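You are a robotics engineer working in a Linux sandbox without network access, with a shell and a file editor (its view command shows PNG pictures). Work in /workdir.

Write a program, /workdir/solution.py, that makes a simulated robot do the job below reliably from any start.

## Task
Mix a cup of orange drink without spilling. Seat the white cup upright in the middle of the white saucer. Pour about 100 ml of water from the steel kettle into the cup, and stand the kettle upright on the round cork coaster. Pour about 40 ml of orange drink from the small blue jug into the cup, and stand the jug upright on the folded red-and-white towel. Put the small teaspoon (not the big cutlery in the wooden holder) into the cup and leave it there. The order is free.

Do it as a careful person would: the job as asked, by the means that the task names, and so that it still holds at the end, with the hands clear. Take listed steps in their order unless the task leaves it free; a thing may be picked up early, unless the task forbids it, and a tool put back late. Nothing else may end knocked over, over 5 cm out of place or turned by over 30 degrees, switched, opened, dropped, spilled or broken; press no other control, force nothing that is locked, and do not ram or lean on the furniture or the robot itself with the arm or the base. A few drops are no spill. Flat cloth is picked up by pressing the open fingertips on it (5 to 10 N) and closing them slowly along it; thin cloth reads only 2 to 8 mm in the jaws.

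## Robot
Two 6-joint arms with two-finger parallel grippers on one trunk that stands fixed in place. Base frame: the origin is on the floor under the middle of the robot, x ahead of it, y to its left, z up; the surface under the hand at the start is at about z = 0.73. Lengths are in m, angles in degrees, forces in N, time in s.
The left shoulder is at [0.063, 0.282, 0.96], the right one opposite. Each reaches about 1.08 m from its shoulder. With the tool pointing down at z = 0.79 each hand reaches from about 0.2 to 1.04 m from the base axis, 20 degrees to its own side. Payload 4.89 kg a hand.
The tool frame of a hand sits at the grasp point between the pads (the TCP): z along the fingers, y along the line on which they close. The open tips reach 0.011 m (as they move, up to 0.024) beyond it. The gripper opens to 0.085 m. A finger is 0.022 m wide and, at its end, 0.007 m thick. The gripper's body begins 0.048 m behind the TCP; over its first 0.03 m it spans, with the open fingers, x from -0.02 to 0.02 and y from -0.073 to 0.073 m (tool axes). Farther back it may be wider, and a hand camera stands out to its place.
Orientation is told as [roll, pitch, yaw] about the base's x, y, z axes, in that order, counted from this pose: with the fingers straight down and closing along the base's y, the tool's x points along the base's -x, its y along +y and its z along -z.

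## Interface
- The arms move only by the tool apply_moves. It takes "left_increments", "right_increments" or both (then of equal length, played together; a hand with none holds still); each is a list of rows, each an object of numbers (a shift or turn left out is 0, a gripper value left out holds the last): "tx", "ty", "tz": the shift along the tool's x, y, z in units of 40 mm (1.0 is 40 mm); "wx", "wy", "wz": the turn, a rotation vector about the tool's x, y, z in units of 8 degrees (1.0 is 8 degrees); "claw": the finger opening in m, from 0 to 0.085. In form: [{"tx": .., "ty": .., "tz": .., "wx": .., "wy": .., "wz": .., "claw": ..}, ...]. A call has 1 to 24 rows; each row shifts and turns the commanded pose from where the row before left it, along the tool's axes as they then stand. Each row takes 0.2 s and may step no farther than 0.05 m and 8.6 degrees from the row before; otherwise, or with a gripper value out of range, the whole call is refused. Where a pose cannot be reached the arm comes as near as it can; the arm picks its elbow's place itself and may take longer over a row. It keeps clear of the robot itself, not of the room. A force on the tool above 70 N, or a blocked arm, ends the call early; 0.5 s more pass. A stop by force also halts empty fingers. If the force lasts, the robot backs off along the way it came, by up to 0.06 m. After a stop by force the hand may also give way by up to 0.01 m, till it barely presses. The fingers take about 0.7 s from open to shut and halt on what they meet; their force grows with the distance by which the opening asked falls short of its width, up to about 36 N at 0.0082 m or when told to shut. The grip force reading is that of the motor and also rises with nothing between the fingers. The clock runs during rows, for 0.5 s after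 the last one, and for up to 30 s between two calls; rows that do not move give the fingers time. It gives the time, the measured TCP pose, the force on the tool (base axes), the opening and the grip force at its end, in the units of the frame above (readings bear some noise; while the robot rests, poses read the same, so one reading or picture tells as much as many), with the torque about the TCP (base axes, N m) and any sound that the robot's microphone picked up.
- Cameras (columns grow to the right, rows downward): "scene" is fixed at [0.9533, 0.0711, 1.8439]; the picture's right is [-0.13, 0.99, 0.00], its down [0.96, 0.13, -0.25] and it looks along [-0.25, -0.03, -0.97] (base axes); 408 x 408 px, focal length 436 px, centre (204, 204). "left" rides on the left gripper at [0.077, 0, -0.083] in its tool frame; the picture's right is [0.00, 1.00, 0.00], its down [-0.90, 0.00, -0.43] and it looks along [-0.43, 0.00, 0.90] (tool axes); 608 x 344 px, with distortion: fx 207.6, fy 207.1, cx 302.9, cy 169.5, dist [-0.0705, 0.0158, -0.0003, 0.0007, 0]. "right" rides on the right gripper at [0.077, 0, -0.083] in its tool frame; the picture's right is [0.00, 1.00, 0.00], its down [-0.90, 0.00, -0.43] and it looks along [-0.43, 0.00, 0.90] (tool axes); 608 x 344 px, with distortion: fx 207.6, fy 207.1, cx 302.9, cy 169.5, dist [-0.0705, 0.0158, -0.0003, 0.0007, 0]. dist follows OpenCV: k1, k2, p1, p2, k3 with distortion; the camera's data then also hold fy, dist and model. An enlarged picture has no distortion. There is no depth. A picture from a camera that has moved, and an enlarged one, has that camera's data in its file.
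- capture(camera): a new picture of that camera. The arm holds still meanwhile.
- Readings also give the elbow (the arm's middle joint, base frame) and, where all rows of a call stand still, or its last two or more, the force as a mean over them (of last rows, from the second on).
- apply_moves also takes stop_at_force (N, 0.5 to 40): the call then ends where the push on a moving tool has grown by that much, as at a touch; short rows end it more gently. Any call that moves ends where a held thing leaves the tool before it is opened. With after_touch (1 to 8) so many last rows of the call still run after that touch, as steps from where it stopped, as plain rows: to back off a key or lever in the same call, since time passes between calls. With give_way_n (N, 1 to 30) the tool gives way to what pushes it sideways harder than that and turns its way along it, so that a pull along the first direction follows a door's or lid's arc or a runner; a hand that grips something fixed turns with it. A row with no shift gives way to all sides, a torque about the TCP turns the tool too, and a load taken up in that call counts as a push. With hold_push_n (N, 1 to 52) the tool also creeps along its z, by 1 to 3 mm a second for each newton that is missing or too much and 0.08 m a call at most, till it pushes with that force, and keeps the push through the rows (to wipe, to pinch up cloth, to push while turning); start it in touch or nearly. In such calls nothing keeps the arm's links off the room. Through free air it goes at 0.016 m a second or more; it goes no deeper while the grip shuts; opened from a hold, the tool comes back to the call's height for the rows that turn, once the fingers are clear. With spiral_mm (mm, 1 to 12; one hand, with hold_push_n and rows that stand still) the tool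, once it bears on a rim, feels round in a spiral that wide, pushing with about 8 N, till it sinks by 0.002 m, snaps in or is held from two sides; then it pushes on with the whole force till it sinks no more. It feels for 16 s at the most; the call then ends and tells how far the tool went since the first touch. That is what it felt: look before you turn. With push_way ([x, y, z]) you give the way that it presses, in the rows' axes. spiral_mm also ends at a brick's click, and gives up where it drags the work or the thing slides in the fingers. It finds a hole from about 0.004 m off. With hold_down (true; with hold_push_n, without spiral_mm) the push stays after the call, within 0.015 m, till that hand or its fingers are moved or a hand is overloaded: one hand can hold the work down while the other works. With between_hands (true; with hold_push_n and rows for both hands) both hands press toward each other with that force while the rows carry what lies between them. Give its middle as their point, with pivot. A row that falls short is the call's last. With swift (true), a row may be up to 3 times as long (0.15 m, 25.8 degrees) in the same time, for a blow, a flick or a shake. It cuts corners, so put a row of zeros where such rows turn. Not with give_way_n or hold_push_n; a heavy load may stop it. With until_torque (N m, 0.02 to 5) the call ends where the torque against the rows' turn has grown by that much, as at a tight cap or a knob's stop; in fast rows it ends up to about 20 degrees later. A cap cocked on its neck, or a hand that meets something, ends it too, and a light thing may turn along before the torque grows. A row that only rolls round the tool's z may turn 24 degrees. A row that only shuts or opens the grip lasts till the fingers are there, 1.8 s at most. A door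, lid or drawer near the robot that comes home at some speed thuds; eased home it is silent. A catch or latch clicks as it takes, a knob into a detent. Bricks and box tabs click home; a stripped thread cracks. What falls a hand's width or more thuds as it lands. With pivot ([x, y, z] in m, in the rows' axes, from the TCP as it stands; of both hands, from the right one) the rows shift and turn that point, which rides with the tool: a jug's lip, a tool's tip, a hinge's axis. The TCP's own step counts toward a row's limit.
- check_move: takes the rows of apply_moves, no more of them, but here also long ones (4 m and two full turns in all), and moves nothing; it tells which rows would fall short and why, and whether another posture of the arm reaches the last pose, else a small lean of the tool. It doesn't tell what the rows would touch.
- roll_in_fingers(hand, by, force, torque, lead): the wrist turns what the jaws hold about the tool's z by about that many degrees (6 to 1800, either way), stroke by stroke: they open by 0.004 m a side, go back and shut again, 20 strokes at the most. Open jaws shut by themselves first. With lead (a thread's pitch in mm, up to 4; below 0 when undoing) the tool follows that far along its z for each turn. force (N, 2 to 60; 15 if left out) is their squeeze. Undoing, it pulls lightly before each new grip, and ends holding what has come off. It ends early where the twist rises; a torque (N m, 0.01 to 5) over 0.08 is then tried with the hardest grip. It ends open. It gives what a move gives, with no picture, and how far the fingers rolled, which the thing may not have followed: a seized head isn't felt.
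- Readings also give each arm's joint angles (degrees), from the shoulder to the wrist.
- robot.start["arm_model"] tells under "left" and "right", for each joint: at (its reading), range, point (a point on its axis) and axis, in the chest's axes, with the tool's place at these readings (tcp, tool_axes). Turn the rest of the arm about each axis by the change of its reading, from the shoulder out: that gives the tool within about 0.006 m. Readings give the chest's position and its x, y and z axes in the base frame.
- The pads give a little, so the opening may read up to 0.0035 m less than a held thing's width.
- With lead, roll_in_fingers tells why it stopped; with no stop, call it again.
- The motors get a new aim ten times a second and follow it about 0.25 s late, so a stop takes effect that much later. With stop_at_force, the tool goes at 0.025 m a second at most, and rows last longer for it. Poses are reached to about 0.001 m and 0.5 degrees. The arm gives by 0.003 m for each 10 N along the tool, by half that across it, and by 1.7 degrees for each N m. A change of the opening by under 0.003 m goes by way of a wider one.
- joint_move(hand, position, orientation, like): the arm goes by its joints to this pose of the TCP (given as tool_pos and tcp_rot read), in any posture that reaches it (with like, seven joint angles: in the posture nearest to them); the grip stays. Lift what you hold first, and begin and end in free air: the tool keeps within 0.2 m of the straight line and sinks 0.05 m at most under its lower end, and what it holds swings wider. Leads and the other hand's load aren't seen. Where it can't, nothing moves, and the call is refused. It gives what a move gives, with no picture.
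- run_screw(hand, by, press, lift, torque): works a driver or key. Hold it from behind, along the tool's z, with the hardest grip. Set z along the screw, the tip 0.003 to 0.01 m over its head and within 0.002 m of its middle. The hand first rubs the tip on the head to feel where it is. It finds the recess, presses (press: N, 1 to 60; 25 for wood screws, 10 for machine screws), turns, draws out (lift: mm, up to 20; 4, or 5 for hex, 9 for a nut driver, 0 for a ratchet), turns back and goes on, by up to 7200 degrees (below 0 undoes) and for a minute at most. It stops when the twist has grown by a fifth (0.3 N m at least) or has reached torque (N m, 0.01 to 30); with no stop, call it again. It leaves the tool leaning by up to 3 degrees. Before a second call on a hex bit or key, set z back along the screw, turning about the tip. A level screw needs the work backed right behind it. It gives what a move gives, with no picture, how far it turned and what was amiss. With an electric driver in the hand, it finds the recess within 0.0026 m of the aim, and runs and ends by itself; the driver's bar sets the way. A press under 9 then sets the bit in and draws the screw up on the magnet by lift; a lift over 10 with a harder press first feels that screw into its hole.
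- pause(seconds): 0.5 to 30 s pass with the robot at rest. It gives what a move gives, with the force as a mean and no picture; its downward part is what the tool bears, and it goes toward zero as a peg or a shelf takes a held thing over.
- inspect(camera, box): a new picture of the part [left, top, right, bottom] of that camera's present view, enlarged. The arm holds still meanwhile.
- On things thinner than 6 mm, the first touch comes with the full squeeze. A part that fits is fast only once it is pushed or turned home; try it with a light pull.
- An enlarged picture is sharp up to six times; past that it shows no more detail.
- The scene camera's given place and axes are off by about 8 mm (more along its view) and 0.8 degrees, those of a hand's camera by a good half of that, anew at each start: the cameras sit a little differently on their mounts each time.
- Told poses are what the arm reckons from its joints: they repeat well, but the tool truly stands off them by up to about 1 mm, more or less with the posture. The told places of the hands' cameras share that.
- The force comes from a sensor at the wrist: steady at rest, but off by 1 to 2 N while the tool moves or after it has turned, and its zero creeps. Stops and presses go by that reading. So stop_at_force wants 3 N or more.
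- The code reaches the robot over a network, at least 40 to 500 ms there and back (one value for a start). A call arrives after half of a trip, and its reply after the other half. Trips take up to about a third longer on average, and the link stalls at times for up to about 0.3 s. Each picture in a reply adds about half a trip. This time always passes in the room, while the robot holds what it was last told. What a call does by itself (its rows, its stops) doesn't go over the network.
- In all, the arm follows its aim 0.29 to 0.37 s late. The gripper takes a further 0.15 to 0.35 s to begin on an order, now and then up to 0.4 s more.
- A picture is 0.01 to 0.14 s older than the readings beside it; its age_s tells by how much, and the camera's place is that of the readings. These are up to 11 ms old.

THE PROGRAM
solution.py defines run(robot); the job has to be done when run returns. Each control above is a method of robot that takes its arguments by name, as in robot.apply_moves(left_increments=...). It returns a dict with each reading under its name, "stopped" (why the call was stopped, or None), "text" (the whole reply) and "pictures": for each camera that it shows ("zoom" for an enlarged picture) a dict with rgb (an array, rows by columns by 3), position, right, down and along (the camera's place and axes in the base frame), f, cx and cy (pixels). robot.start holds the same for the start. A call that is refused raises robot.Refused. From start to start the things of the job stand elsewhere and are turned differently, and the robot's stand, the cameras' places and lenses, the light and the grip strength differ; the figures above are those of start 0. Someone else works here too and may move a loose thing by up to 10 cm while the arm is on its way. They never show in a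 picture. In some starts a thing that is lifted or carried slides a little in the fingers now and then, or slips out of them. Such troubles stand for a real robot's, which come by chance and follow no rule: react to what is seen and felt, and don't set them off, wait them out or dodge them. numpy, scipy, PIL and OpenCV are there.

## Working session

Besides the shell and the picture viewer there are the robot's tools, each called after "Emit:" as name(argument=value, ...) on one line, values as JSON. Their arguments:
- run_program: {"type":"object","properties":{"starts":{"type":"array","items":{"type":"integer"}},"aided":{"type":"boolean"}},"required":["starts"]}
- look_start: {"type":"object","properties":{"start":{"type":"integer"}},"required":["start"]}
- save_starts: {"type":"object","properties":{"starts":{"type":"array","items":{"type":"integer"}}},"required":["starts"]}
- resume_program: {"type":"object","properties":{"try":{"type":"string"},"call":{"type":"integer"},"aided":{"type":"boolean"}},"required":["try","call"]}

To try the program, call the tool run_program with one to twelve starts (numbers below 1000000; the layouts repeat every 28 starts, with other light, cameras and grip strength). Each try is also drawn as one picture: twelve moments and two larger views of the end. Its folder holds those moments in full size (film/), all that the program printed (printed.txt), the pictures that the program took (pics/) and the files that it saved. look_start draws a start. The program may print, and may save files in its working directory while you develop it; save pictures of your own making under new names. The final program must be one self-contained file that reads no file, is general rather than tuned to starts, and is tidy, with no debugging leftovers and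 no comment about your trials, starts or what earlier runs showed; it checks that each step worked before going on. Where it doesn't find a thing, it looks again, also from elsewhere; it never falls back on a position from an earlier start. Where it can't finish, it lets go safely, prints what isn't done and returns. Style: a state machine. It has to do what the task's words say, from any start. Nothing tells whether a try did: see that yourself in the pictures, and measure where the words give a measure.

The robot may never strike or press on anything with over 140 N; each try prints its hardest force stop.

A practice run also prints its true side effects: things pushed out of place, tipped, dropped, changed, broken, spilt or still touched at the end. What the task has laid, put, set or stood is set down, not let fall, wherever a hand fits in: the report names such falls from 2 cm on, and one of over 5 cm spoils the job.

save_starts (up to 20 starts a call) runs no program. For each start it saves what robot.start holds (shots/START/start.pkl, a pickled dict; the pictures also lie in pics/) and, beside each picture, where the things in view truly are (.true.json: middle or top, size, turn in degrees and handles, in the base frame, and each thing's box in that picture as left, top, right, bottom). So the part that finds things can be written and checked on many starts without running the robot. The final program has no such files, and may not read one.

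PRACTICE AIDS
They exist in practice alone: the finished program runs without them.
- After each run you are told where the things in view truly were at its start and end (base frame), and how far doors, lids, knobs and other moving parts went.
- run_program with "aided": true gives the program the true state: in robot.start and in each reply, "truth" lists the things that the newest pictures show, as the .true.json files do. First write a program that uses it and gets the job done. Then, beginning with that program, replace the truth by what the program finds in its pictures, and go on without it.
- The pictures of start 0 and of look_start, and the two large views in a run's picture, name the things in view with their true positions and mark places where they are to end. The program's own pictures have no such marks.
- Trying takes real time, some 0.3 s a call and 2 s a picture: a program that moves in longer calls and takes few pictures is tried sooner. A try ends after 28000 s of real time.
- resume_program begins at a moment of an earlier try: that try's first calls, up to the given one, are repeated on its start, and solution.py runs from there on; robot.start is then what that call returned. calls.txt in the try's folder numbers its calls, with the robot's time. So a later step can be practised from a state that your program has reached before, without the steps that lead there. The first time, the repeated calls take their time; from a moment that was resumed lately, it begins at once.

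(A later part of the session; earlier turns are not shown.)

View /workdir/my/m.png

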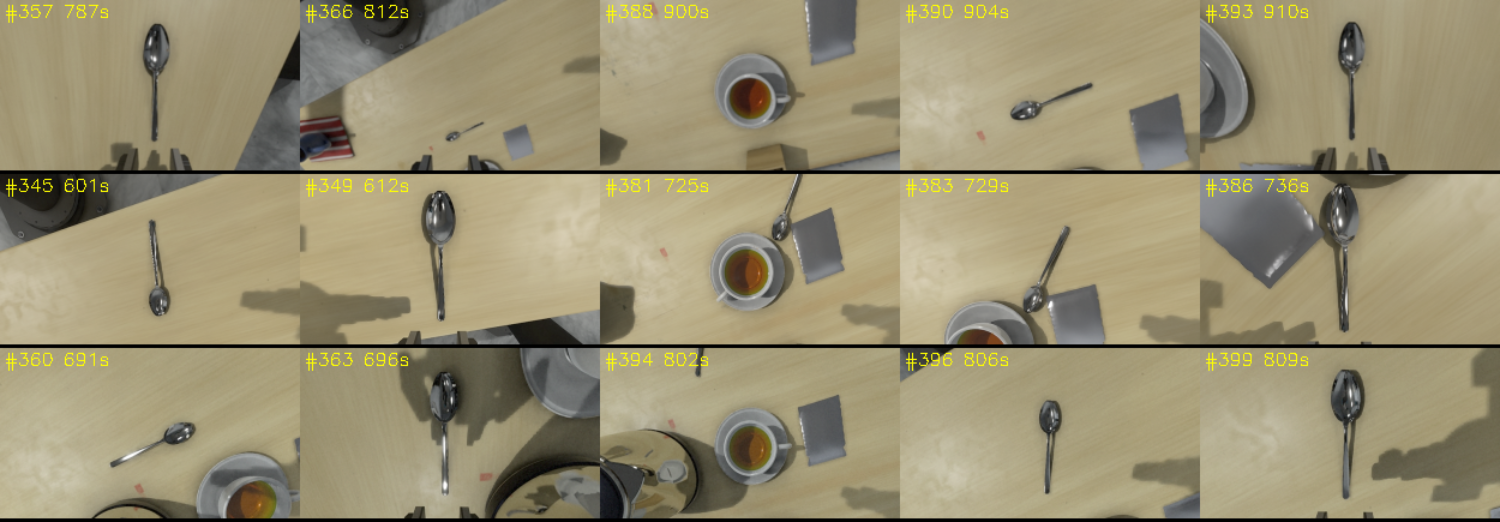

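```bash
cd /workdir && sleep 200; cat /tmp/a.txt /tmp/b.txt | sed 's/pics [0-9]* calls [0-9]* | cup [lr]; //; s/jug[^k]*kettle/kettle/' | cut -c1-230
```

```text
0: cpu 8 sim 621 kettle r y-12 5,2,-8 TOP; kettle r y-57 0,10,0; h8; az96 eye54/36/0.39; h15; teaspoon l
1: cpu 16 sim 599 kettle l y14 5,-2,-8; kettle l y44 -0,-10,-0; h10; az-120 eye45/44/0.40; h15; teaspoon l
2: cpu 65 sim 582 kettle r y161 -0,-10,-0; h8; az0 eye60/36/0.39; h15; teaspoon l
3: cpu 11 sim 540 kettle r y-69 0,10,0; h8; az132 eye48/36/0.39; h15; teaspoon l
4: cpu 10 sim 550 kettle r y91 -0,-10,-0; h8; az0 eye60/28/0.36; h15; teaspoon l
5: cpu 14 sim 508 kettle r y110 -0,-10,-0; h8; az0 eye60/36/0.39; h15; teaspoon l
6: cpu 36 sim 575 kettle r y-79 0,10,0; h8; az84 eye51/36/0.39; h15; teaspoon l
7: cpu 11 sim 529 kettle r y95 -0,-10,-0; h14; az-12 eye72/43/0.29; h15; teaspoon l
8: cpu 9 sim 520 kettle r y88 -0,-10,-0; h8; az0 eye60/35/0.33; h15; teaspoon l
9: cpu 20 sim 629 kettle r y-101 0,10,0; h8; az84 eye51/36/0.39; h15; teaspoon l
10: cpu 15 sim 568 kettle r y89 2,-6,-8; kettle r y119 -0,-10,-0; h10; az-12 eye87/36/0.39; h15; teaspoon l
11: cpu 8 sim 588 kettle r y-13 5,2,-8 TOP; kettle r y-58 0,10,0; h8; az84 eye51/36/0.39; h15; teaspoon l
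12: cpu 9 sim 596 kettle r y-15 5,0,-9 TOP; kettle r y-60 0,10,0; h8; az84 eye51/36/0.39; h15; teaspoon r
13: cpu 7 sim 628 kettle r y-95 0,10,0; h8; az84 eye51/36/0.39; h15; teaspoon l
14: cpu 10 sim 562 kettle r y125 -0,-10,-0; h8; az0 eye60/28/0.36; h15; teaspoon l
15: cpu 14 sim 559 kettle r y-23 5,2,-8 TOP; kettle r y-68 0,10,0; h8; az132 eye48/36/0.39; h15; teaspoon l
16: cpu 7 sim 567 kettle r y-103 0,10,0; h8; az84 eye51/36/0.39; h15; teaspoon l
17: cpu 12 sim 605 kettle r y97 -0,-10,-0; h8; az0 eye60/28/0.36; h15; teaspoon l
18: cpu 8 sim 582 kettle r y-94 0,10,0; h8; az96 eye54/36/0.39; h15; teaspoon l
19: cpu 11 sim 537 kettle r y-48 5,4,-8; kettle r y-78 0,10,0; h8; az132 eye48/36/0.39; h15; teaspoon l
20: cpu 25 sim 560 kettle l y-174 0,2,-10; kettle r y-99 0,10,0; h8; az84 eye51/36/0.39; h15; teaspoon l
21: cpu 9 sim 596 kettle r y-12 3,0,-10; kettle r y-42 0,10,0; h8; az108 eye-48/36/0.39; h15; teaspoon l
22: cpu 15 sim 590 kettle r y-95 0,0,-10; kettle r y-110 0,10,0; h8; az84 eye51/36/0.39; h15; teaspoon l
23: cpu 6 sim 497 kettle r y-80 0,10,0; h8; az132 eye48/36/0.39; h15; teaspoon l
24: cpu 12 sim 582 kettle r y-173 -3,0,-9; kettle r y-113 0,10,0; h8; az84 eye51/36/0.39; h15; teaspoon l
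25: cpu 12 sim 542 kettle r y-40 5,4,-8; kettle r y-70 0,10,0; h8; az144 eye51/36/0.39; h15; teaspoon l
26: cpu 10 sim 591 kettle r y132 -0,-10,-0; h8; az0 eye60/28/0.36; h15; teaspoon l
27: cpu 11 sim 513 kettle r y-75 0,10,0; h8; az132 eye48/36/0.39; h15; teaspoon l
```

```bash
cd /workdir; ls; ls src my; cat my/build.sh; wc -l src/*.py; diff -r src my/src_023
```

```text
my
pics
runs
shots
solution.py
src
start0
my:
all.sh
build.sh
dev.py
doses.py
e1.py
e10.py
e11.py
e12.py
e2.py
e3.py
e4.py
e5.py
e6.py
e7.py
e8.py
e9.py
ed.py
fake.py
gives.pkl
hs.py
hs2.py
hs3.py
hs4.py
hs5.py
lg.sh
m.png
m1.png
m2.png
mont.py
rect.py
shapefit.py
sheet.py
sheet0.png
sheet1.png
sheet2.png
show.py
show2.py
solution_023.py
spoon_pairs.pkl
src_023
src_before_022
stress.py
strip.py
t.py
t_18.py
t_18b.py
t_find.py
t_gives.py
t_hold.py
t_j.py
t_k.py
t_k2.py
t_level.py
t_own.py
t_own2.py
t_replay.py
t_s.py
t_sv.py
t_towel.py
t_tr.py
t_w.py
t_w1.py
t_w2.py
t_w3.py
t_w4.py
t_walls.py
t_why.py
tab.py
tab2.py
v.py
walls.pkl
x_base.py
x_deep.py
x_own.py

src:
10_head.py
20_things.py
30_sight.py
40_arm.py
50_room.py
60_eyes.py
70_plans.py
80_hands.py
90_job.py
cd /workdir; if [ "$1" = final ]; then cat src/*.py > solution.py; else cat src/*.py my/dev.py $1 > solution.py; fi; python -c "import ast;ast.parse(open('solution.py').read())"; wc -l solution.py
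  178 src/10_head.py
  232 src/20_things.py
  288 src/30_sight.py
  235 src/40_arm.py
  136 src/50_room.py
  177 src/60_eyes.py
  165 src/70_plans.py
  218 src/80_hands.py
  191 src/90_job.py
 1820 total
diff -r src/20_things.py my/src_023/20_things.py
59,60c59
<     lift: how high it is carried, and higher: how high over things; pace: how fast;
<     stride: how far between two checks of the grip; sag: how far it may tip forward meanwhile;
---
>     lift: how high it is carried; stride: how far between two checks of the grip; pace: how fast;
66c65
<     firm, lift, higher, pace, stride, sag, hover = 0.0, 0.035, (0.1, 0.14), SLOW, 0.035, 0, 0.035
---
>     firm, lift, stride, pace, hover = 0.0, 0.035, 0.035, SLOW, 0.035
190c189
<     lift, higher, pace, stride, sag, hover = 0.06, (0.1, 0.14, 0.18), CAREFUL, 0.09, 18, 0.14
---
>     lift, stride, pace, hover = 0.06, 0.09, CAREFUL, 0.14
diff -r src/40_arm.py my/src_023/40_arm.py
203,208d202
<     @property
<     def sagging_load(self):
<         """The load, and where it would hang if it sagged as far as it may between two checks."""
<         sagged = carried_balls(np.linalg.inv(self.grasp.pose) @ self.grasp.swing(-self.thing.sag), self.thing.bulk)
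<         return np.concatenate([self.load, sagged]) if self.thing.sag else self.load
< 
diff -r src/50_room.py my/src_023/50_room.py
69c69
<     def bears(self, hold, poses, spare=(), squeeze=0.006, sagging=False):
---
>     def bears(self, hold, poses, spare=(), squeeze=0.006):
74d73
<         load = hold.sagging_load if sagging else hold.load
76c75
<             slack = self.slack(hold.arm, angles, hold.thing.widths[1], load, (*spare, *self.flat_things),
---
>             slack = self.slack(hold.arm, angles, hold.thing.widths[1], hold.load, (*spare, *self.flat_things),
88c87
<                 (hold.thing.lift, *hold.thing.higher), (0, 0.09, -0.09), (short, short - math.copysign(360, short))):
---
>                 (hold.thing.lift, 0.1, 0.14), (0, 0.09, -0.09), (short, short - math.copysign(360, short))):
94c93
<             if self.bears(hold, poses, spare, sagging=True):
---
>             if self.bears(hold, poses, spare):
```

```bash
cd /workdir; cat src/90_job.py; cat src/80_hands.py
```

```text
# ---------------------------------------------------------------- the job

ATTEMPTS = 5


class Job:
    """The state machine. Each state is a method that returns the next one; Trouble leads to recover."""

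    def __init__(self, robot):
        self.cup, self.jug, self.kettle = Cup(Saucer()), Jug(Towel()), Kettle(Coaster())
        self.spoon, self.holder = Spoon(), Holder()
        self.link = Link(robot)
        self.room = Room([Arm(self.link, "left"), Arm(self.link, "right")],
                         [self.cup, self.jug, self.kettle, self.spoon, self.holder,
                          self.cup.support, self.jug.support, self.kettle.support])
        self.eyes = Eyes(self.link, self.room)
        self.planner = Planner(self.room, self.cup)
        self.hands = Hands(self.link, self.room, self.eyes, self.planner)
        self.steps = {      # state: (what it does, the step that it needs)
            self.calibrate: ("calibrate the cameras", None),
            self.seat_cup: ("seat the cup on the saucer", self.calibrate),
            self.pour_drink: ("pour the orange drink", self.seat_cup),
            self.park_jug: ("stand the jug on the towel", self.calibrate),
            self.pour_water: ("pour the water", self.pour_drink),
            self.park_kettle: ("stand the kettle on the coaster", self.calibrate),
            self.add_spoon: ("put the teaspoon into the cup", self.seat_cup)}
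        self.done = set()
        self.attempts = Counter()
        self.drink = 0.0
        self.bare_cup = None        # a view of the cup before the spoon came

    def run(self):
        state = self.survey
        while state:
            try:
                state = state()
            except Trouble as trouble:
                print(f"{state.__name__}: {trouble}")
                self.attempts[state] += 1
                state = self.recover if self.attempts[self.recover] < ATTEMPTS else self.give_up
        for step, (words, _) in self.steps.items():
            if step not in self.done:
                print(f"Not done: {words}")

    # States that steer

    def survey(self):
        covered = [thing for step, thing in ((self.park_kettle, self.kettle.support), (self.add_spoon, self.spoon))
                   if step in self.done]
        missing = self.eyes.survey([thing for thing in self.room.things if thing not in covered])
        unknown = [thing.name for thing in missing if thing.pose is None and thing is not self.holder]
        if unknown:
            raise Trouble("not found: " + ", ".join(unknown))
        self.room.floor = TABLE
        return self.choose

    def choose(self):
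        for step, (_, needs) in self.steps.items():
            if step not in self.done and needs in (None, *self.done) and self.attempts[step] < ATTEMPTS:
                return step
        return self.verify if self.attempts[self.verify] < ATTEMPTS else self.finish

    def verify(self):
        """Look once more whether each thing still stands where it was put."""
        for step, thing in ((self.seat_cup, self.cup), (self.park_kettle, self.kettle), (self.park_jug, self.jug)):
            if step in self.done and not self.stands(thing):
                self.done.remove(step)
                raise Trouble(f"the {thing.name} is off the {thing.support.name}")
        return self.finish

    def recover(self):
        """Free the hands, then look at the table anew."""
        if self.hands.engaged:
            arm = self.hands.engaged.arm
            if arm.hold:
                arm.grip(0)
                self.hands.put_down(arm)
            else:
                self.hands.let_go()
        self.room.all_home()
        return self.survey if self.attempts[self.survey] < ATTEMPTS else None

    def give_up(self):
        """Set down what is held, right where it is, and let go of it once it stands."""
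        with suppress(Trouble):
            if self.hands.engaged:
                arm, thing, _ = self.hands.engaged
                if not arm.hold or self.hands.lower(arm, raised(thing.pose, TABLE - thing.place[2]), beyond=0.03):
                    self.hands.let_go()
        return None

    def finish(self):
        self.room.all_home()
        return None

    # States that do the steps

    def calibrate(self):
        for arm in self.room.arms:
            self.eyes.calibrate(arm, self.cup.support)
        self.done.add(self.calibrate)
        return self.choose

    def seat_cup(self):
        self.stand(self.cup)
        self.done.add(self.seat_cup)
        return self.choose

    def pour_drink(self):
        self.drink = self.pour(self.jug, DRINK_ML, self.attempts[self.pour_drink])
        print(f"The cup holds {self.drink:.0f} ml of drink.")
        if self.drink < 0.8 * DRINK_ML:
            raise Trouble("too little drink came out")
        self.done.add(self.pour_drink)
        return self.choose

    def park_jug(self):
        self.stand(self.jug)
        self.done.add(self.park_jug)
        return self.choose

    def pour_water(self):
        water = self.pour(self.kettle, self.drink + WATER_ML, self.attempts[self.pour_water]) - self.drink
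        print(f"The cup holds {water:.0f} ml of water.")
        if water < 0.85 * WATER_ML:
            raise Trouble("too little water came out")
        self.done.add(self.pour_water)
        return self.choose

    def park_kettle(self):
        self.stand(self.kettle)
        self.done.add(self.park_kettle)
        return self.choose

    def add_spoon(self):
        view = self.eyes.locate(self.cup)
        if self.bare_cup is None or not handle_shows(self.bare_cup, view, self.cup.pose):
            self.eyes.locate(self.spoon)
            self.bare_cup = view
            self.hands.put_in_cup(self.take(self.spoon, self.planner.spoon_holds))
            if not handle_shows(self.bare_cup, self.eyes.locate(self.cup), self.cup.pose):
                raise Trouble("the teaspoon is not seen in the cup")
        self.done.add(self.add_spoon)
        return self.choose

    # What the steps share

    def pour(self, vessel, volume, failures):
        """Fill the cup to a volume. After two failures, the vessel is tried from its support."""
        if failures == 2:
            self.stand(vessel)
        self.eyes.locate(vessel)
        return self.hands.pour(self.take(vessel, self.planner.pouring_holds), volume)

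    def stands(self, thing):
        """Look whether a thing stands in the middle of its support."""
        self.eyes.spot(thing.support, self.eyes.locate(thing))
        return flat_distance(thing.pose, thing.support.pose) < thing.leeway

    def stand(self, thing):
        """Stand a thing on its support, and see that it stands there."""
        for _ in range(4):
            if thing.held:
                arm = self.hands.engaged.arm
                if exists(self.planner.ways_onto(arm.hold, thing.pose)):
                    self.hands.set_on_support(arm)
                else:
                    self.hands.put_down(arm, lambda pose: self.planner.placeable(thing, pose))
            if self.stands(thing):
                return
            self.take(thing, self.planner.placing_holds)
        raise Trouble(f"the {thing.name} does not get onto the {thing.support.name}")

    def take(self, thing, holds):
        """Take a thing by the best of these holds; if none reaches it, first turn it on the spot."""
        for _ in range(5):
            for hold in holds(thing):
                return self.hands.take(hold)
            spin = first(self.planner.useful_spins(thing, holds), f"no hold reaches the {thing.name}")
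            pinch, angle = first(self.planner.turns(thing, spin), f"no pinch can turn the {thing.name}")
            arm = self.hands.take(pinch)
            arm.follow(on_the_spot(thing.pose, angle) @ arm.hold.grasp.pose, SLOW)
            self.hands.let_go()
            self.eyes.locate(thing)
        raise Trouble(f"the {thing.name} does not turn")


def run(robot):
    Job(robot).run()


# ---------------------------------------------------------------- handling

RUN_ON = 1.2        # seconds from a picture of the level till a stream that is cut off has ended


class Hands:
    """Takes, carries, sets down and pours."""

    def __init__(self, link, room, eyes, planner):
        self.link, self.room, self.eyes, self.planner = link, room, eyes, planner
        self.engaged = None         # the hold whose fingers are at its thing
        self.trail = []             # the poses through which that thing came, from where it stood
        self.misses = 0             # looks in a row that did not show the vessel in the hand

    def take(self, hold):
        """Close a hand on a thing, which stays where it stands."""
        arm, thing, grasp = hold
        self.room.go_home(self.room.partner(arm))
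        if grasp.hook:
            self.room.go_home(arm)
            arm.switch_wrist()
        arm.grip(grasp.opening)
        self.room.travel(arm, grasp.approach(thing.pose)[0])
        if not self.eyes.glance(thing, arm):
            raise Trouble(f"the {thing.name} has gone from in front of the hand")
        self.engaged, self.trail = hold, [thing.pose]
        goal = grasp.approach(thing.pose)[1]
        if arm.follow(line(arm.pose, backed(goal, grasp.standoff - 0.01), goal), SLOW, touch=7):
            raise Trouble(f"the fingers met something on the way to the {thing.name}")
        arm.grip(0)
        if not thing.widths[0] < arm.opening < thing.widths[1]:
            raise Trouble(f"the fingers missed the {thing.name}")
        arm.keep(hold)
        return arm

    def check_grip(self, arm):
        if arm.opening < arm.hold.thing.firm:
            raise Trouble(f"the {arm.hold.thing.name} has slid too far in the fingers")

    def look_in_hand(self, arm):
        if arm.hold.thing.slips and not arm.hold.grasp.hook:
            self.eyes.track(arm)

    def carry(self, arm, poses, wary=True):
        """Take what an arm holds through these poses, making up after each leg for any slip.

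        The other arm gives way if it must. Wary, it does not go on with a poor grip.
        """
        thing, other = arm.hold.thing, self.room.partner(arm)
        if arm.hold.angles(poses) is None or ball_gaps(arm.hold.swept(poses), other.bulk_now()).min() < 0.025:
            self.room.go_home(other)
        for leg in legs(poses, thing.stride):
            arm.follow(np.concatenate([line(thing.pose, leg[0]), leg]) @ arm.hold.grasp.pose, thing.pace)
            self.trail.extend(leg[1:])
            self.look_in_hand(arm)
            if wary:
                self.check_grip(arm)

    def lower(self, arm, goal, beyond):
        """Bring what an arm holds down to a goal, or as far as it can go; tell whether it touched."""
        return arm.move(raised(goal, -beyond) @ arm.hold.grasp.pose, CREEP, touch=arm.hold.thing.press)

    def let_go(self):
        """Open the engaged hand and draw it back the way it came."""
        hold, self.engaged = self.engaged, None
        arm, thing, grasp = hold
        with suppress(Trouble):
            self.room.go_home(self.room.partner(arm))
        arm.forget()
        arm.grip(grasp.opening)
        if arm.move(backed(arm.pose, grasp.standoff), SLOW, touch=10):
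            self.engaged = hold
            raise Trouble(f"the fingers are caught on the {thing.name}")
        if arm.flipped:
            self.room.go_home(arm)

    def set_down(self, arm, goal):
        """Set what an arm holds down at a goal; let go only once it stands there."""
        thing = arm.hold.thing
        for beyond in (0.014, 0.022, 0.03):
            self.carry(arm, line(thing.pose, raised(goal, 0.026)), wary=False)
            touched = self.lower(arm, goal, beyond)
            self.look_in_hand(arm)
            if touched and thing.place[2] < goal[2, 3] + 0.018 and tilt_of(thing.pose) < 12:
                thing.pose = goal
                self.let_go()
                return
        raise Trouble(f"the {thing.name} does not come to stand")

    def set_on_support(self, arm):
        """Carry a thing over its support, see with the other hand that this is still there, and set it down."""
        thing, watcher = arm.hold.thing, self.room.partner(arm)
        support = thing.support
        for _ in range(4):
            way = first(self.planner.ways_onto(arm.hold, thing.pose), f"no way onto the {support.name}")
            worth, post = self.planner.landing_post(arm.hold, way)
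            self.carry(arm, way)
            if worth <= 0:
                break
            self.room.travel(watcher, post)
            before = support.pose
            if not self.eyes.spot(support, self.eyes.snap(watcher, support.place, 0.17)):
                raise Trouble(f"the {support.name} is not where it was")
            if flat_distance(before, support.pose) < 0.012:
                support.pose = between(before, support.pose, 0.5)[0]
                break
        else:
            raise Trouble(f"the {support.name} does not stay in one place")
        goal = standing(thing.goal, yaw_of(way[-1]))
        if arm.hold.grasp.hook:
            self.carry(arm, line(thing.pose, raised(goal, 0.8 * thing.lift)))
            if worth > 0:
                self.eyes.track(arm)
        self.set_down(arm, goal)

    def put_down(self, arm, suits=lambda pose: True):
        """Go back the way that the held thing came, to the first vacant place that suits, and set it down."""
        thing, goal = arm.hold.thing, self.trail[0]
        if apart(thing.pose, goal)[0] < 0.006 and tilt_of(thing.pose) < 8:
            self.let_go()
            return
        way = [pose for pose in self.trail[::-1] if pose[2, 3] > TABLE + 0.95 * thing.lift]
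        for count in range(1, len(way), 2):
            place = standing((*way[count][:2, 3], TABLE), yaw_of(way[count]))
            if self.room.vacant(arm.hold, place) and suits(place):
                way, goal = way[:count + 1], place
                break
        self.carry(arm, line(thing.pose, *way, raised(goal, thing.lift)), wary=False)
        self.set_down(arm, goal)

    def put_in_cup(self, arm):
        """Lower the spoon that an arm holds into the cup till its bowl is at the bottom, and let go."""
        way, rest = first(self.planner.spoon_ways(arm.hold, arm.hold.thing.pose), "no way into the cup")
        self.carry(arm, way)
        with suppress(Slip):        # as its bowl meets the cup, the handle may leave the fingertips
            arm.move(raised(rest, 0.024) @ arm.hold.grasp.pose, SLOW)
            self.lower(arm, rest, beyond=0)
        self.let_go()

    def pour(self, arm, volume):
        """Pour from what an arm holds till the cup has that volume; the other hand watches."""
        vessel, cup, watcher = arm.hold.thing, self.planner.cup, self.room.partner(arm)
        _, azimuth, way, post = self.planner.best_pour(arm.hold)
        self.room.travel(watcher, post)
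        self.eyes.find_rim(cup, watcher)
        self.carry(arm, way)
        upright, dry = vessel.pouring.first, vessel.pouring.dry
        stages, self.misses = np.linspace(upright, dry, 1 + math.ceil((dry - upright) / 16)), 0
        try:
            for tilt in stages[1:]:
                self.watch(arm)
                arm.follow(self.planner.tilted(vessel, azimuth, tilt_of(vessel.pose), tilt) @ arm.hold.grasp.pose, SLOW)
            self.watch(arm)
            self.eyes.find_rim(cup, watcher)
            return self.dose(arm, azimuth, volume)
        finally:
            for tilt in stages[::-1]:
                if arm.hold and tilt < tilt_of(vessel.pose):
                    poses = self.planner.tilted(vessel, azimuth, tilt_of(vessel.pose), tilt)
                    arm.follow(raised(poses, 0.008) @ arm.hold.grasp.pose, SLOW)
                    self.eyes.track(arm)

    def watch(self, arm, thorough=True):
        """See that the vessel is still well in the hand."""
        self.misses = 0 if self.eyes.track(arm, thorough) else self.misses + 1
        self.check_grip(arm)
        if self.misses > 3 and not arm.hold.grasp.hook:
            raise Trouble(f"the {arm.hold.thing.name} is not seen in the hand")

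    def tip(self, arm, azimuth, angle, pace=SLOW):
        """Tilt the vessel on by an angle, its lip staying over the cup."""
        _, vessel, grasp = arm.hold
        arm.follow(np.array([self.planner.over_cup(vessel, turn(heading(azimuth + 90), part) @ vessel.pose)
                             for part in np.linspace(0, angle, 2 + int(abs(angle) / 3))]) @ grasp.pose, pace)

    def level(self, arm, known):
        """The millilitres in the cup once they have come to rest."""
        for _ in range(3):
            self.link.call("pause", seconds=2.0)
            level = self.eyes.gauge(self.planner.cup, self.room.partner(arm), known)
            if level is not None:
                return level
        raise Trouble("the level in the cup cannot be seen")

    def dose(self, arm, azimuth, volume):
        """Let the vessel run, cut the stream off, and top up if it falls short. Gives what the cup has."""
        vessel = arm.hold.thing
        level, flowing = self.level(arm, 0.0), vessel.pouring.flowing
        for swell in (1.02, 1.04, 1.08, 1.13):      # a stream makes the level read high
            if level > 0.96 * volume - 2.5:
                break
            level = self.let_run(arm, azimuth, level, swell * volume, flowing)
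            flowing = tilt_of(vessel.pose)
            self.tip(arm, azimuth, -8, CAREFUL)
            level = self.level(arm, level)
        return level

    def let_run(self, arm, azimuth, level, volume, flowing):
        """Tilt on in steps, led by the rising level, till it is time to cut the stream off."""
        vessel, pouring = arm.hold.thing, arm.hold.thing.pouring
        rate, then = 0.0, self.link.time
        while tilt_of(vessel.pose) < pouring.last:
            ease = max(0.1, 1 - rate / pouring.top_rate) * min(1.0, 2.0 - 1.6 * level / volume)
            haste = 0.35 * max(0.0, flowing - 3 - tilt_of(vessel.pose))
            self.tip(arm, azimuth, min(5.0, pouring.step * max(ease, 0.05) + haste))
            self.watch(arm, thorough=False)
            seen = self.eyes.gauge(self.planner.cup, self.room.partner(arm), level)
            if seen is None:
                break
            lapse, then = self.link.time - then, self.link.time
            rate, level = max(0.0, (seen - level) / lapse), seen
            wait = (volume - level) / max(rate, 0.1) - RUN_ON
            if wait < lapse:
                time.sleep(max(0.0, wait))
                break
        return level
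```

```bash
cd /workdir; cat src/20_things.py; cat src/50_room.py; cat my/all.sh
```

```text
# ---------------------------------------------------------------- the things

TABLE = 0.73
TABLE_CORNERS = np.array([(0.33, -0.48), (1.12, 0.58)])
OPEN = 0.085
FAST, CAREFUL, SLOW, CREEP = (0.040, 7.5), (0.025, 5.0), (0.008, 2.5), (0.002, 1.0)    # metres and degrees a row


def tube(*sections):
    """Convex links of a handle in the xz plane, from (x, z, width, thickness) in millimetres."""
    sections = np.array(sections) / 1000
    centres = sections[:, [0]] * X + sections[:, [1]] * Z
    across = np.cross(unit(np.gradient(centres, axis=0)), Y)
    around = heading(np.arange(16) * 22.5)[:, :2].T[..., None]
    cos, sin = np.sign(around) * np.abs(around) ** 0.7
    cuts = [centre + cos * Y * width / 2 + sin * way * thickness / 2
            for centre, way, (width, thickness) in zip(centres, across, sections[:, 2:])]
    return [np.concatenate(pair) for pair in zip(cuts, cuts[1:])]


def lathe(*profile):
    """A round convex part, from (radius, height) in millimetres."""
    return rings(np.array(profile) / 1000, 60)


def block(half, bottom, top):
    return np.array(list(itertools.product((-half, half), (-half, half), (bottom, top)))) / 1000


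class Grasp(NamedTuple):
    """A tool pose in the frame of a thing that it carries, and how the hand comes to it.

    A hook is a grasp from the side, with the wrist turned over and one finger through a handle.
    """
    pose: np.ndarray
    opening: float
    standoff: float
    hook: bool = False

    def approach(self, pose):
        """Where the open hand waits, and where it shuts, with the thing at a pose."""
        return backed(pose @ self.pose, self.standoff), pose @ self.pose

    def swing(self, angle):
        """How the thing moves, in its own frame, as it swings in the fingers."""
        return turn_about(self.pose[:3, 3], Y if self.hook else self.pose[:3, 1], angle)


class Thing:
    """A kind of thing, in a frame under its axis with x toward its handle, and where it is.

    parts: the convex parts that show its material, at about the height level;
    least_score, least_share, near_share: how well they must match a picture, from afar and from close by;
    columns: upright cylinders (x, radius, top) that cover it where it stands;
    bulk: balls that cover it in a hand; widths: what the grip reads when it holds it;
    firm: the least reading at which it is held well enough to go on with;
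    seat: the height at which it bears another thing; press: the push (N) that shows it is set down;
    lift: how high it is carried, and higher: how high over things; pace: how fast;
    stride: how far between two checks of the grip; sag: how far it may tip forward meanwhile;
    hover: how high it is held to see the support below it; leeway: how far off its middle it may stand;
    play: how it may shift and turn in the fingers; slips: (drop, swing) at which it is sought there.
    """

    yaws, least_score, least_share, near_share = range(0, 360, 6), 0.4, 0.42, 0.45
    firm, lift, higher, pace, stride, sag, hover = 0.0, 0.035, (0.1, 0.14), SLOW, 0.035, 0, 0.035
    slips = sorted(itertools.product((0, 0.01, 0.02, 0.03, 0.04), (0, 15, -15, 30, -30)),
                   key=lambda slip: 1000 * slip[0] + abs(slip[1]))

    def __init__(self, support=None):
        self.support = support
        self.pose = None
        self.held = False

    @property
    def place(self):
        return self.pose[:3, 3]

    @property
    def goal(self):
        """The place on its support where it is to stand."""
        return self.support.place + Z * self.support.seat

    @property
    def near_parts(self):
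        """The parts by which it is known from close by."""
        return self.parts

    def pinches(self):
        """Grasps with which it can be turned on the spot."""
        return self.grasps()

    def gives(self, grasp, before, after):
        """How it has moved in a grasp, in its own frame, when the opening has changed so."""
        return np.eye(4)


class Pouring(NamedTuple):
    """The tilts of a pour, and how it is led."""
    first: float        # at which the vessel comes to the cup
    dry: float          # up to which surely nothing runs
    flowing: float      # near which it begins to run
    last: float         # beyond which too much would run
    reach: float        # that the hand must be able to give, with the play in the grip
    step: float         # by which it is tilted between two looks
    top_rate: float     # millilitres a second at which it is tilted no further
    watch: tuple        # the angle between the stream and the best line of sight, and its leeway


class Cup(Thing):
    name, material, level, press, widths = "cup", "white", 0.062, 4.0, (0.0025, 0.014)
    play, leeway = (0.004, 0.004, 0.008, 5, 5, 5), 0.007
    parts = [lathe((46.4, 63), (45, 64))] + tube(
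        (44, 54, 7.5, 7), (56, 58, 7.5, 7), (68, 53, 7.5, 7), (72, 44, 7.5, 7), (67, 30, 7.5, 7))
    near_parts = [lathe((25, 0), (33.5, 10), (39, 20), (42, 30), (43.5, 40), (44.7, 50), (46.4, 63), (45, 64))]
    columns = [(0, 0.047, 0.064), (0.06, 0.016, 0.062)]
    bulk = np.concatenate([balls(rings([(0.028, 0.046), (0.016, 0.018)], 6), 0.02), [(0.06, 0, 0.042, 0.018)]])
    inside = np.array([(23, 5.5), (30.5, 11), (35.5, 20), (38.4, 30), (40, 40), (41.2, 50), (42.3, 63)]) / 1000

    def grasps(self):
        """Pinches of the wall, along its slope."""
        return [Grasp(pointing(0.043 * heading(azimuth) + 0.054 * Z, -Z - 0.12 * heading(azimuth),
                               heading(azimuth + side)), 0.035, 0.06)
                for azimuth in range(60, 301, 30) for side in (90, -90)]


class Saucer(Thing):
    name, material, level, yaws, seat = "saucer", "white", 0.019, (0,), 0.005
    parts = [lathe((35, 0), (73.3, 19), (72, 20.5))]
    columns = [(0, 0.074, 0.022)]


class Coaster(Thing):
    name, material, level, yaws, seat = "coaster", "cork", 0.006, (0,), 0.006
    parts = [lathe((50, 0), (50, 6))]
    columns = [(0, 0.05, 0.006)]


class Towel(Thing):
    name, material, level, yaws, seat = "towel", "cloth", 0.014, range(0, 90, 6), 0.016
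    least_score, least_share = 0.3, 0.2
    parts = [block(77, 10, 14)]
    columns = [(0, 0.105, 0.017)]


class Holder(Thing):
    name, material, level, yaws = "cutlery holder", "timber", 0.05, range(0, 90, 10)
    parts = [block(42, 0, 92)]
    columns = [(0, 0.075, 0.16)]


class Jug(Thing):
    name, material, level, press, widths = "jug", "blue", 0.08, 5.0, (0.055, 0.078)
    parts = [lathe((26, 0), (33.5, 18), (37, 35), (36, 55), (29.5, 80)),
             np.concatenate([lathe((29.5, 80), (31.7, 99)), [(-0.038, 0.003, 0.1), (-0.038, -0.003, 0.1)]])
             ] + tube((31, 83, 13, 7), (46, 89, 13, 7), (61, 86, 13, 7), (71, 75, 13, 7),
                      (72.5, 64, 13, 7), (67.5, 49, 13, 7), (55, 35, 13, 7), (39, 27, 13, 7))
    columns = [(0, 0.039, 0.1), (0.058, 0.018, 0.095)]
    bulk = np.concatenate([balls(rings([(0.019, 0.012), (0.02, 0.088)], 6), 0.013),
                           [(0, 0, 0.04, 0.038), (0.055, 0, 0.07, 0.022), (0.05, 0, 0.04, 0.016)]])
    lip = np.array([-0.039, 0, 0.1])
    play, leeway, firm = (0.005, 0.001, 0.008, 1, 8, 3), 0.03, 0.0635
    pouring = Pouring(first=0, dry=46, flowing=57, last=72, reach=74, step=2.3, top_rate=12, watch=(90, 90))

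    def grasps(self):
        """From above, across the belly, with the camera over the handle."""
        return [Grasp(pointing(0.0625 * Z, -Z - lean * X, X), OPEN, 0.085) for lean in (0.32, 0.16)]

    def pinches(self):
        return [Grasp(pointing(0.068 * Z, -Z, side * X), OPEN, 0.085) for side in (1, -1)]

    def gives(self, grasp, before, after):
        """It narrows up to its neck, so the fingers close as it slides down."""
        return pose_of(Z * 2.6 * (max(after, 0.0615) - max(before, 0.0615)))


class Kettle(Thing):
    name, material, level, press, widths = "kettle", "black", 0.19, 10.0, (0.018, 0.058)
    parts = [lathe((49.5, 195), (33, 199))] + tube(
        (52, 188, 48, 31), (83, 188, 42, 32), (117, 182, 38, 26), (137, 170, 36, 24),
        (145, 152, 33, 25), (147, 114, 31, 26), (143, 79, 31, 27), (131, 52, 31, 28), (110, 35, 31, 30))
    columns = [(0, 0.088, 0.06), (0, 0.083, 0.1), (-0.008, 0.074, 0.205), (0.095, 0.028, 0.205), (0.137, 0.025, 0.195)]
    bulk = np.concatenate([
        balls(rings([(0.074, 0.014)], 14), 0.015), balls(rings([(0.052, 0.05)], 8), 0.034),
        [(0, 0, 0.1, 0.078), (0, 0, 0.148, 0.062), (0.09, 0, 0.185, 0.026), (0.135, 0, 0.168, 0.022),
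         (0.147, 0, 0.12, 0.02), (0.142, 0, 0.075, 0.02), (0.118, 0, 0.042, 0.022)]])
    lip = np.array([-0.079, 0, 0.187])
    play, leeway = (0.003, 0.003, 0.003, 4, 4, 4), 0.022
    pouring = Pouring(first=20, dry=48, flowing=64, last=73, reach=82, step=1.1, top_rate=18, watch=(50, 50))
    lift, higher, pace, stride, sag, hover = 0.06, (0.1, 0.14, 0.18), CAREFUL, 0.09, 18, 0.14
    slips = [(0, swing) for swing in (0, -5, 5, -10, 10, -15, 15)]
    near_parts, near_share = parts[1:], 0.33

    def grasps(self):
        """Level from the side, one finger through the handle: a pinch cannot hold it upright."""
        return [Grasp(pointing((0.147, 0.022 * side, 0.145), side * Y, Z), 0.06, 0.09, hook=True) for side in (1, -1)]

    def pinches(self):
        """Across the top of the handle, clear of the switch, the most upright first."""
        bend, slope, bar, options = (0.134, 0, 0.173), (0.125, 0, 0.178), (0.092, 0, 0.187), []
        for lean, roll, side in itertools.product((0, 20, -15, 40, -30, 60), (0, 12, -12, 24, -24, 36, -36), (1, -1)):
            axes = turn(Y, lean) @ turn(X, roll) @ pointing((0, 0, 0), -Z, side * X)
            if abs(roll) < 30:
                places = [(0, bend if lean >= 0 else slope), (20, bar)]
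            else:
                places = [(0, bend)] if lean > -20 else []
            for cost, place in places:
                grasp = Grasp(backed(pose_of(place) @ axes, 0.004), OPEN, 0.07)
                options.append((cost + abs(roll) + abs(lean) / 3, grasp))
        return [grasp for _, grasp in sorted(options, key=lambda option: option[0])]

    def gives(self, grasp, before, after):
        """On a hook it sags and slews as its weight pries the fingers apart."""
        sag = np.diff(np.interp((before, after), (0.0285, 0.046, 0.058), (0, 24.5, 30))) * grasp.hook
        return turn_about(np.array([0.128, 0, 0.136]), 0.23 * grasp.pose[1, 2] * Z - Y, sag)


class Spoon(Thing):
    """Its x runs toward the bowl."""
    name, material, level, press, widths = "teaspoon", "steel", 0.008, 3.0, (0.002, 0.014)
    parts = [lathe((7, 2), (14.5, 11)) * [1.6, 1, 1] + X * 0.047] + tube(
        (-70, 2, 8.5, 2), (-45, 4, 8, 2), (15, 13, 4.5, 2), (25, 12, 5, 2))
    columns = [(0.047, 0.024, 0.014), (0.01, 0.014, 0.014), (-0.02, 0.014, 0.01), (-0.055, 0.016, 0.006)]
    bulk = balls([(0.055, 0, 0.008), (0.035, 0, 0.008), (0, 0, 0.01)], 0.014)
    tip = np.array([0.07, 0, 0.009])
    least_share, near_share = 0.35, 0.35
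    stride, pace, slips = 1.0, CAREFUL, []

    def grasps(self):
        """From above, near the end of the handle."""
        return [Grasp(pointing((x, 0, 0.025 + 0.008 * abs(lean)), -Z - lean * X, side * X), 0.028, 0.08)
                for x, lean in ((-0.042, 0), (-0.034, 0), (-0.046, -0.25), (-0.029, 0.25)) for side in (1, -1)]


# ---------------------------------------------------------------- free ways

@contextmanager
def supposed(thing, pose):
    """For a while, take a thing to stand at a pose (or, with None, nowhere)."""
    before = thing.pose, thing.held
    thing.pose, thing.held = pose, False
    try:
        yield
    finally:
        thing.pose, thing.held = before


class Room:
    """What is known of the table, and which ways over it are free."""

    def __init__(self, arms, things):
        self.arms, self.things = arms, things
        self.flat_things = [thing for thing in things if thing.columns[0][2] < 0.02]
        self.floor = TABLE + 0.22       # above everything, until the things are found
        self.wall = 1.0

    def partner(self, arm):
        return self.arms[1 - self.arms.index(arm)]

    def nearer_first(self, place):
        return sorted(self.arms, key=lambda arm: np.linalg.norm(arm.base - place))

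    def standing_things(self):
        return [thing for thing in self.things if thing.pose is not None and not thing.held]

    def gaps(self, spheres, spare=()):
        """From each ball to the nearest of the wall and the standing things that are not spared."""
        gap = self.wall - spheres[..., 0]
        for thing in self.standing_things():
            for x, radius, top in () if thing in spare else thing.columns:
                offset = spheres[..., :3] - carried(thing.pose, X * x)
                out, up = np.hypot(offset[..., 0], offset[..., 1]) - radius, offset[..., 2] - top
                gap = np.minimum(gap, np.where((out > 0) & (up > 0), np.hypot(out, up), np.maximum(out, up)))
        return gap - spheres[..., 3]

    def slack(self, arm, angles, opening, load=NO_LOAD, spare=(), other=None):
        """The room to spare at each row of joint angles. Fingers and load may touch what is spared."""
        spheres = arm.bulk(angles, opening, load)
        other = self.partner(arm).bulk_now() if other is None else other
        limbs = spheres[:, Arm.ELBOW:Arm.LOAD]
        folded = [ball_gaps(row[Arm.FINGERS - 3:], row[:Arm.FOREARM_END]).min() for row in spheres]
        return np.min([self.gaps(spheres[:, :Arm.FINGERS]).min(1) - 0.008,
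                       self.gaps(spheres[:, Arm.FINGERS:], spare).min(1) - 0.008,
                       (limbs[..., 2] - limbs[..., 3]).min(1) - self.floor - 0.005,
                       ball_gaps(spheres, other).min(1) - 0.04,
                       np.array(folded) - 0.01], axis=0)

    def admits(self, hold, pose):
        """Whether the open hand can come to its grasp, or leave it, with the thing at a pose."""
        arm, thing, grasp = hold
        angles = arm.solve(line(*grasp.approach(pose)), grasp.hook)
        with supposed(thing, pose):
            return angles is not None and self.slack(
                arm, angles, grasp.opening, spare=(thing,), other=self.partner(arm).bulk_at_home).min() >= 0

    def vacant(self, hold, pose):
        """Whether a held thing can be left at a pose on the bare table."""
        inland = (TABLE_CORNERS[0] + 0.12 < pose[:2, 3]) & (pose[:2, 3] < TABLE_CORNERS[1] - 0.12)
        return inland.all() and self.gaps(carried_balls(pose, hold.thing.bulk)).min() > 0.012 and self.admits(hold, pose)

    def bears(self, hold, poses, spare=(), squeeze=0.006, sagging=False):
        """Whether a hold can take its thing through these poses, no more cramped than at the ends."""
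        angles = hold.angles(poses)
        if angles is None:
            return False
        load = hold.sagging_load if sagging else hold.load
        with supposed(hold.thing, None):
            slack = self.slack(hold.arm, angles, hold.thing.widths[1], load, (*spare, *self.flat_things),
                               self.partner(hold.arm).bulk_at_home)
        return slack[-1] > -squeeze and slack.min() > min(0.0, slack[0], slack[-1]) - 0.002

    def carry_way(self, hold, start, goal, spare=()):
        """Poses that bring a thing from start to goal as low as may be, or None."""
        if not self.bears(hold, goal[None], spare):
            return None
        short = wrap(yaw_of(goal) - yaw_of(start))
        aside = unit(np.cross(goal[:3, 3] - start[:3, 3] + 1e-9, Z))
        leans = [np.linalg.inv(standing(pose[:3, 3], yaw_of(pose))) @ pose for pose in (start, goal)]
        for height, swerve, spin in itertools.product(
                (hold.thing.lift, *hold.thing.higher), (0, 0.09, -0.09), (short, short - math.copysign(360, short))):
            a, b = (np.append(pose[:2, 3], max(pose[2, 3], TABLE + height)) for pose in (start, goal))
            shares = np.linspace(0, 1, 2 + int(max(flat_distance(start, goal) / 0.015, abs(spin) / 4)))
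            across = [standing(a + share * (b - a) + swerve * math.sin(math.pi * share) * aside,
                               yaw_of(start) + share * spin) for share in shares] @ between(*leans, shares)
            poses = np.concatenate([line(start, across[0]), across, line(across[-1], goal)])
            if self.bears(hold, poses, spare, sagging=True):
                return poses
        return None

    def travel(self, arm, goal):
        """Bring an empty hand to a pose by a free way, over what lies between."""
        end, up, home, down = (arm.solve(pose[None], arm.flipped) for pose in (
            goal, raised(arm.pose, 0.16), arm.flipped_home if arm.flipped else arm.home, raised(goal, 0.16)))
        if end is None:
            raise Trouble(f"the {arm.side} arm cannot reach that far")
        shares = np.linspace(0, 1, 30)[:, None]
        leave = 2 + np.abs(arm.angles - np.clip(arm.angles, *arm.limits.T))
        arch = np.sin(np.pi * shares) ** 0.7 * [0, -1, 0, -1, 0, 0]
        for stops, height in itertools.product(((), (up,), (down,), (up, down), (up, home, down)), (0, 7, 14, 24)):
            corners = [arm.angles, *(stop for stop in stops if stop is not None), end]
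            angles = np.concatenate([a + shares * (b - a) + height * arch for a, b in zip(corners, corners[1:])])
            slack = self.slack(arm, angles, arm.opening)
            within = np.abs(angles - np.clip(angles, *arm.limits.T)) <= leave
            if within.all() and slack.min() >= min(0.015, slack[0], slack[-1]) - 0.002:
                arm.follow(arm.frames(angles)[4])
                return
        raise Trouble(f"no free way for the {arm.side} arm")

    def go_home(self, arm):
        """Bring an empty hand out of the way, with its wrist the usual way up."""
        if arm.flipped:
            self.go_home(self.partner(arm))
            self.travel(arm, arm.flipped_home)
            arm.switch_wrist()
        elif apart(arm.pose, arm.home)[0] > 0.01:
            self.travel(arm, arm.home)

    def all_home(self):
        """Bring both hands out of the way, beginning with the one that can go."""
        with suppress(Trouble):
            self.go_home(self.arms[0])
        for arm in self.arms[::-1]:
            self.go_home(arm)

    def in_sight(self, eye, points, blinds, spare):
        """For each point: whether neither these balls nor a thing stands between it and an eye."""
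        rays = np.pad(np.linspace(points, eye, 30)[1:], ((0, 0), (0, 0), (0, 1)))
        return np.minimum(self.gaps(rays, spare), ball_gaps(rays, blinds)).min(0) > 0
export OMP_NUM_THREADS=1 OPENBLAS_NUM_THREADS=1
(timeout 560 python my/fake.py $(seq 0 13) > /tmp/a.txt 2>&1 & timeout 560 python my/fake.py $(seq 14 27) > /tmp/b.txt 2>&1; wait); cat /tmp/a.txt /tmp/b.txt | cut -c1-330
```

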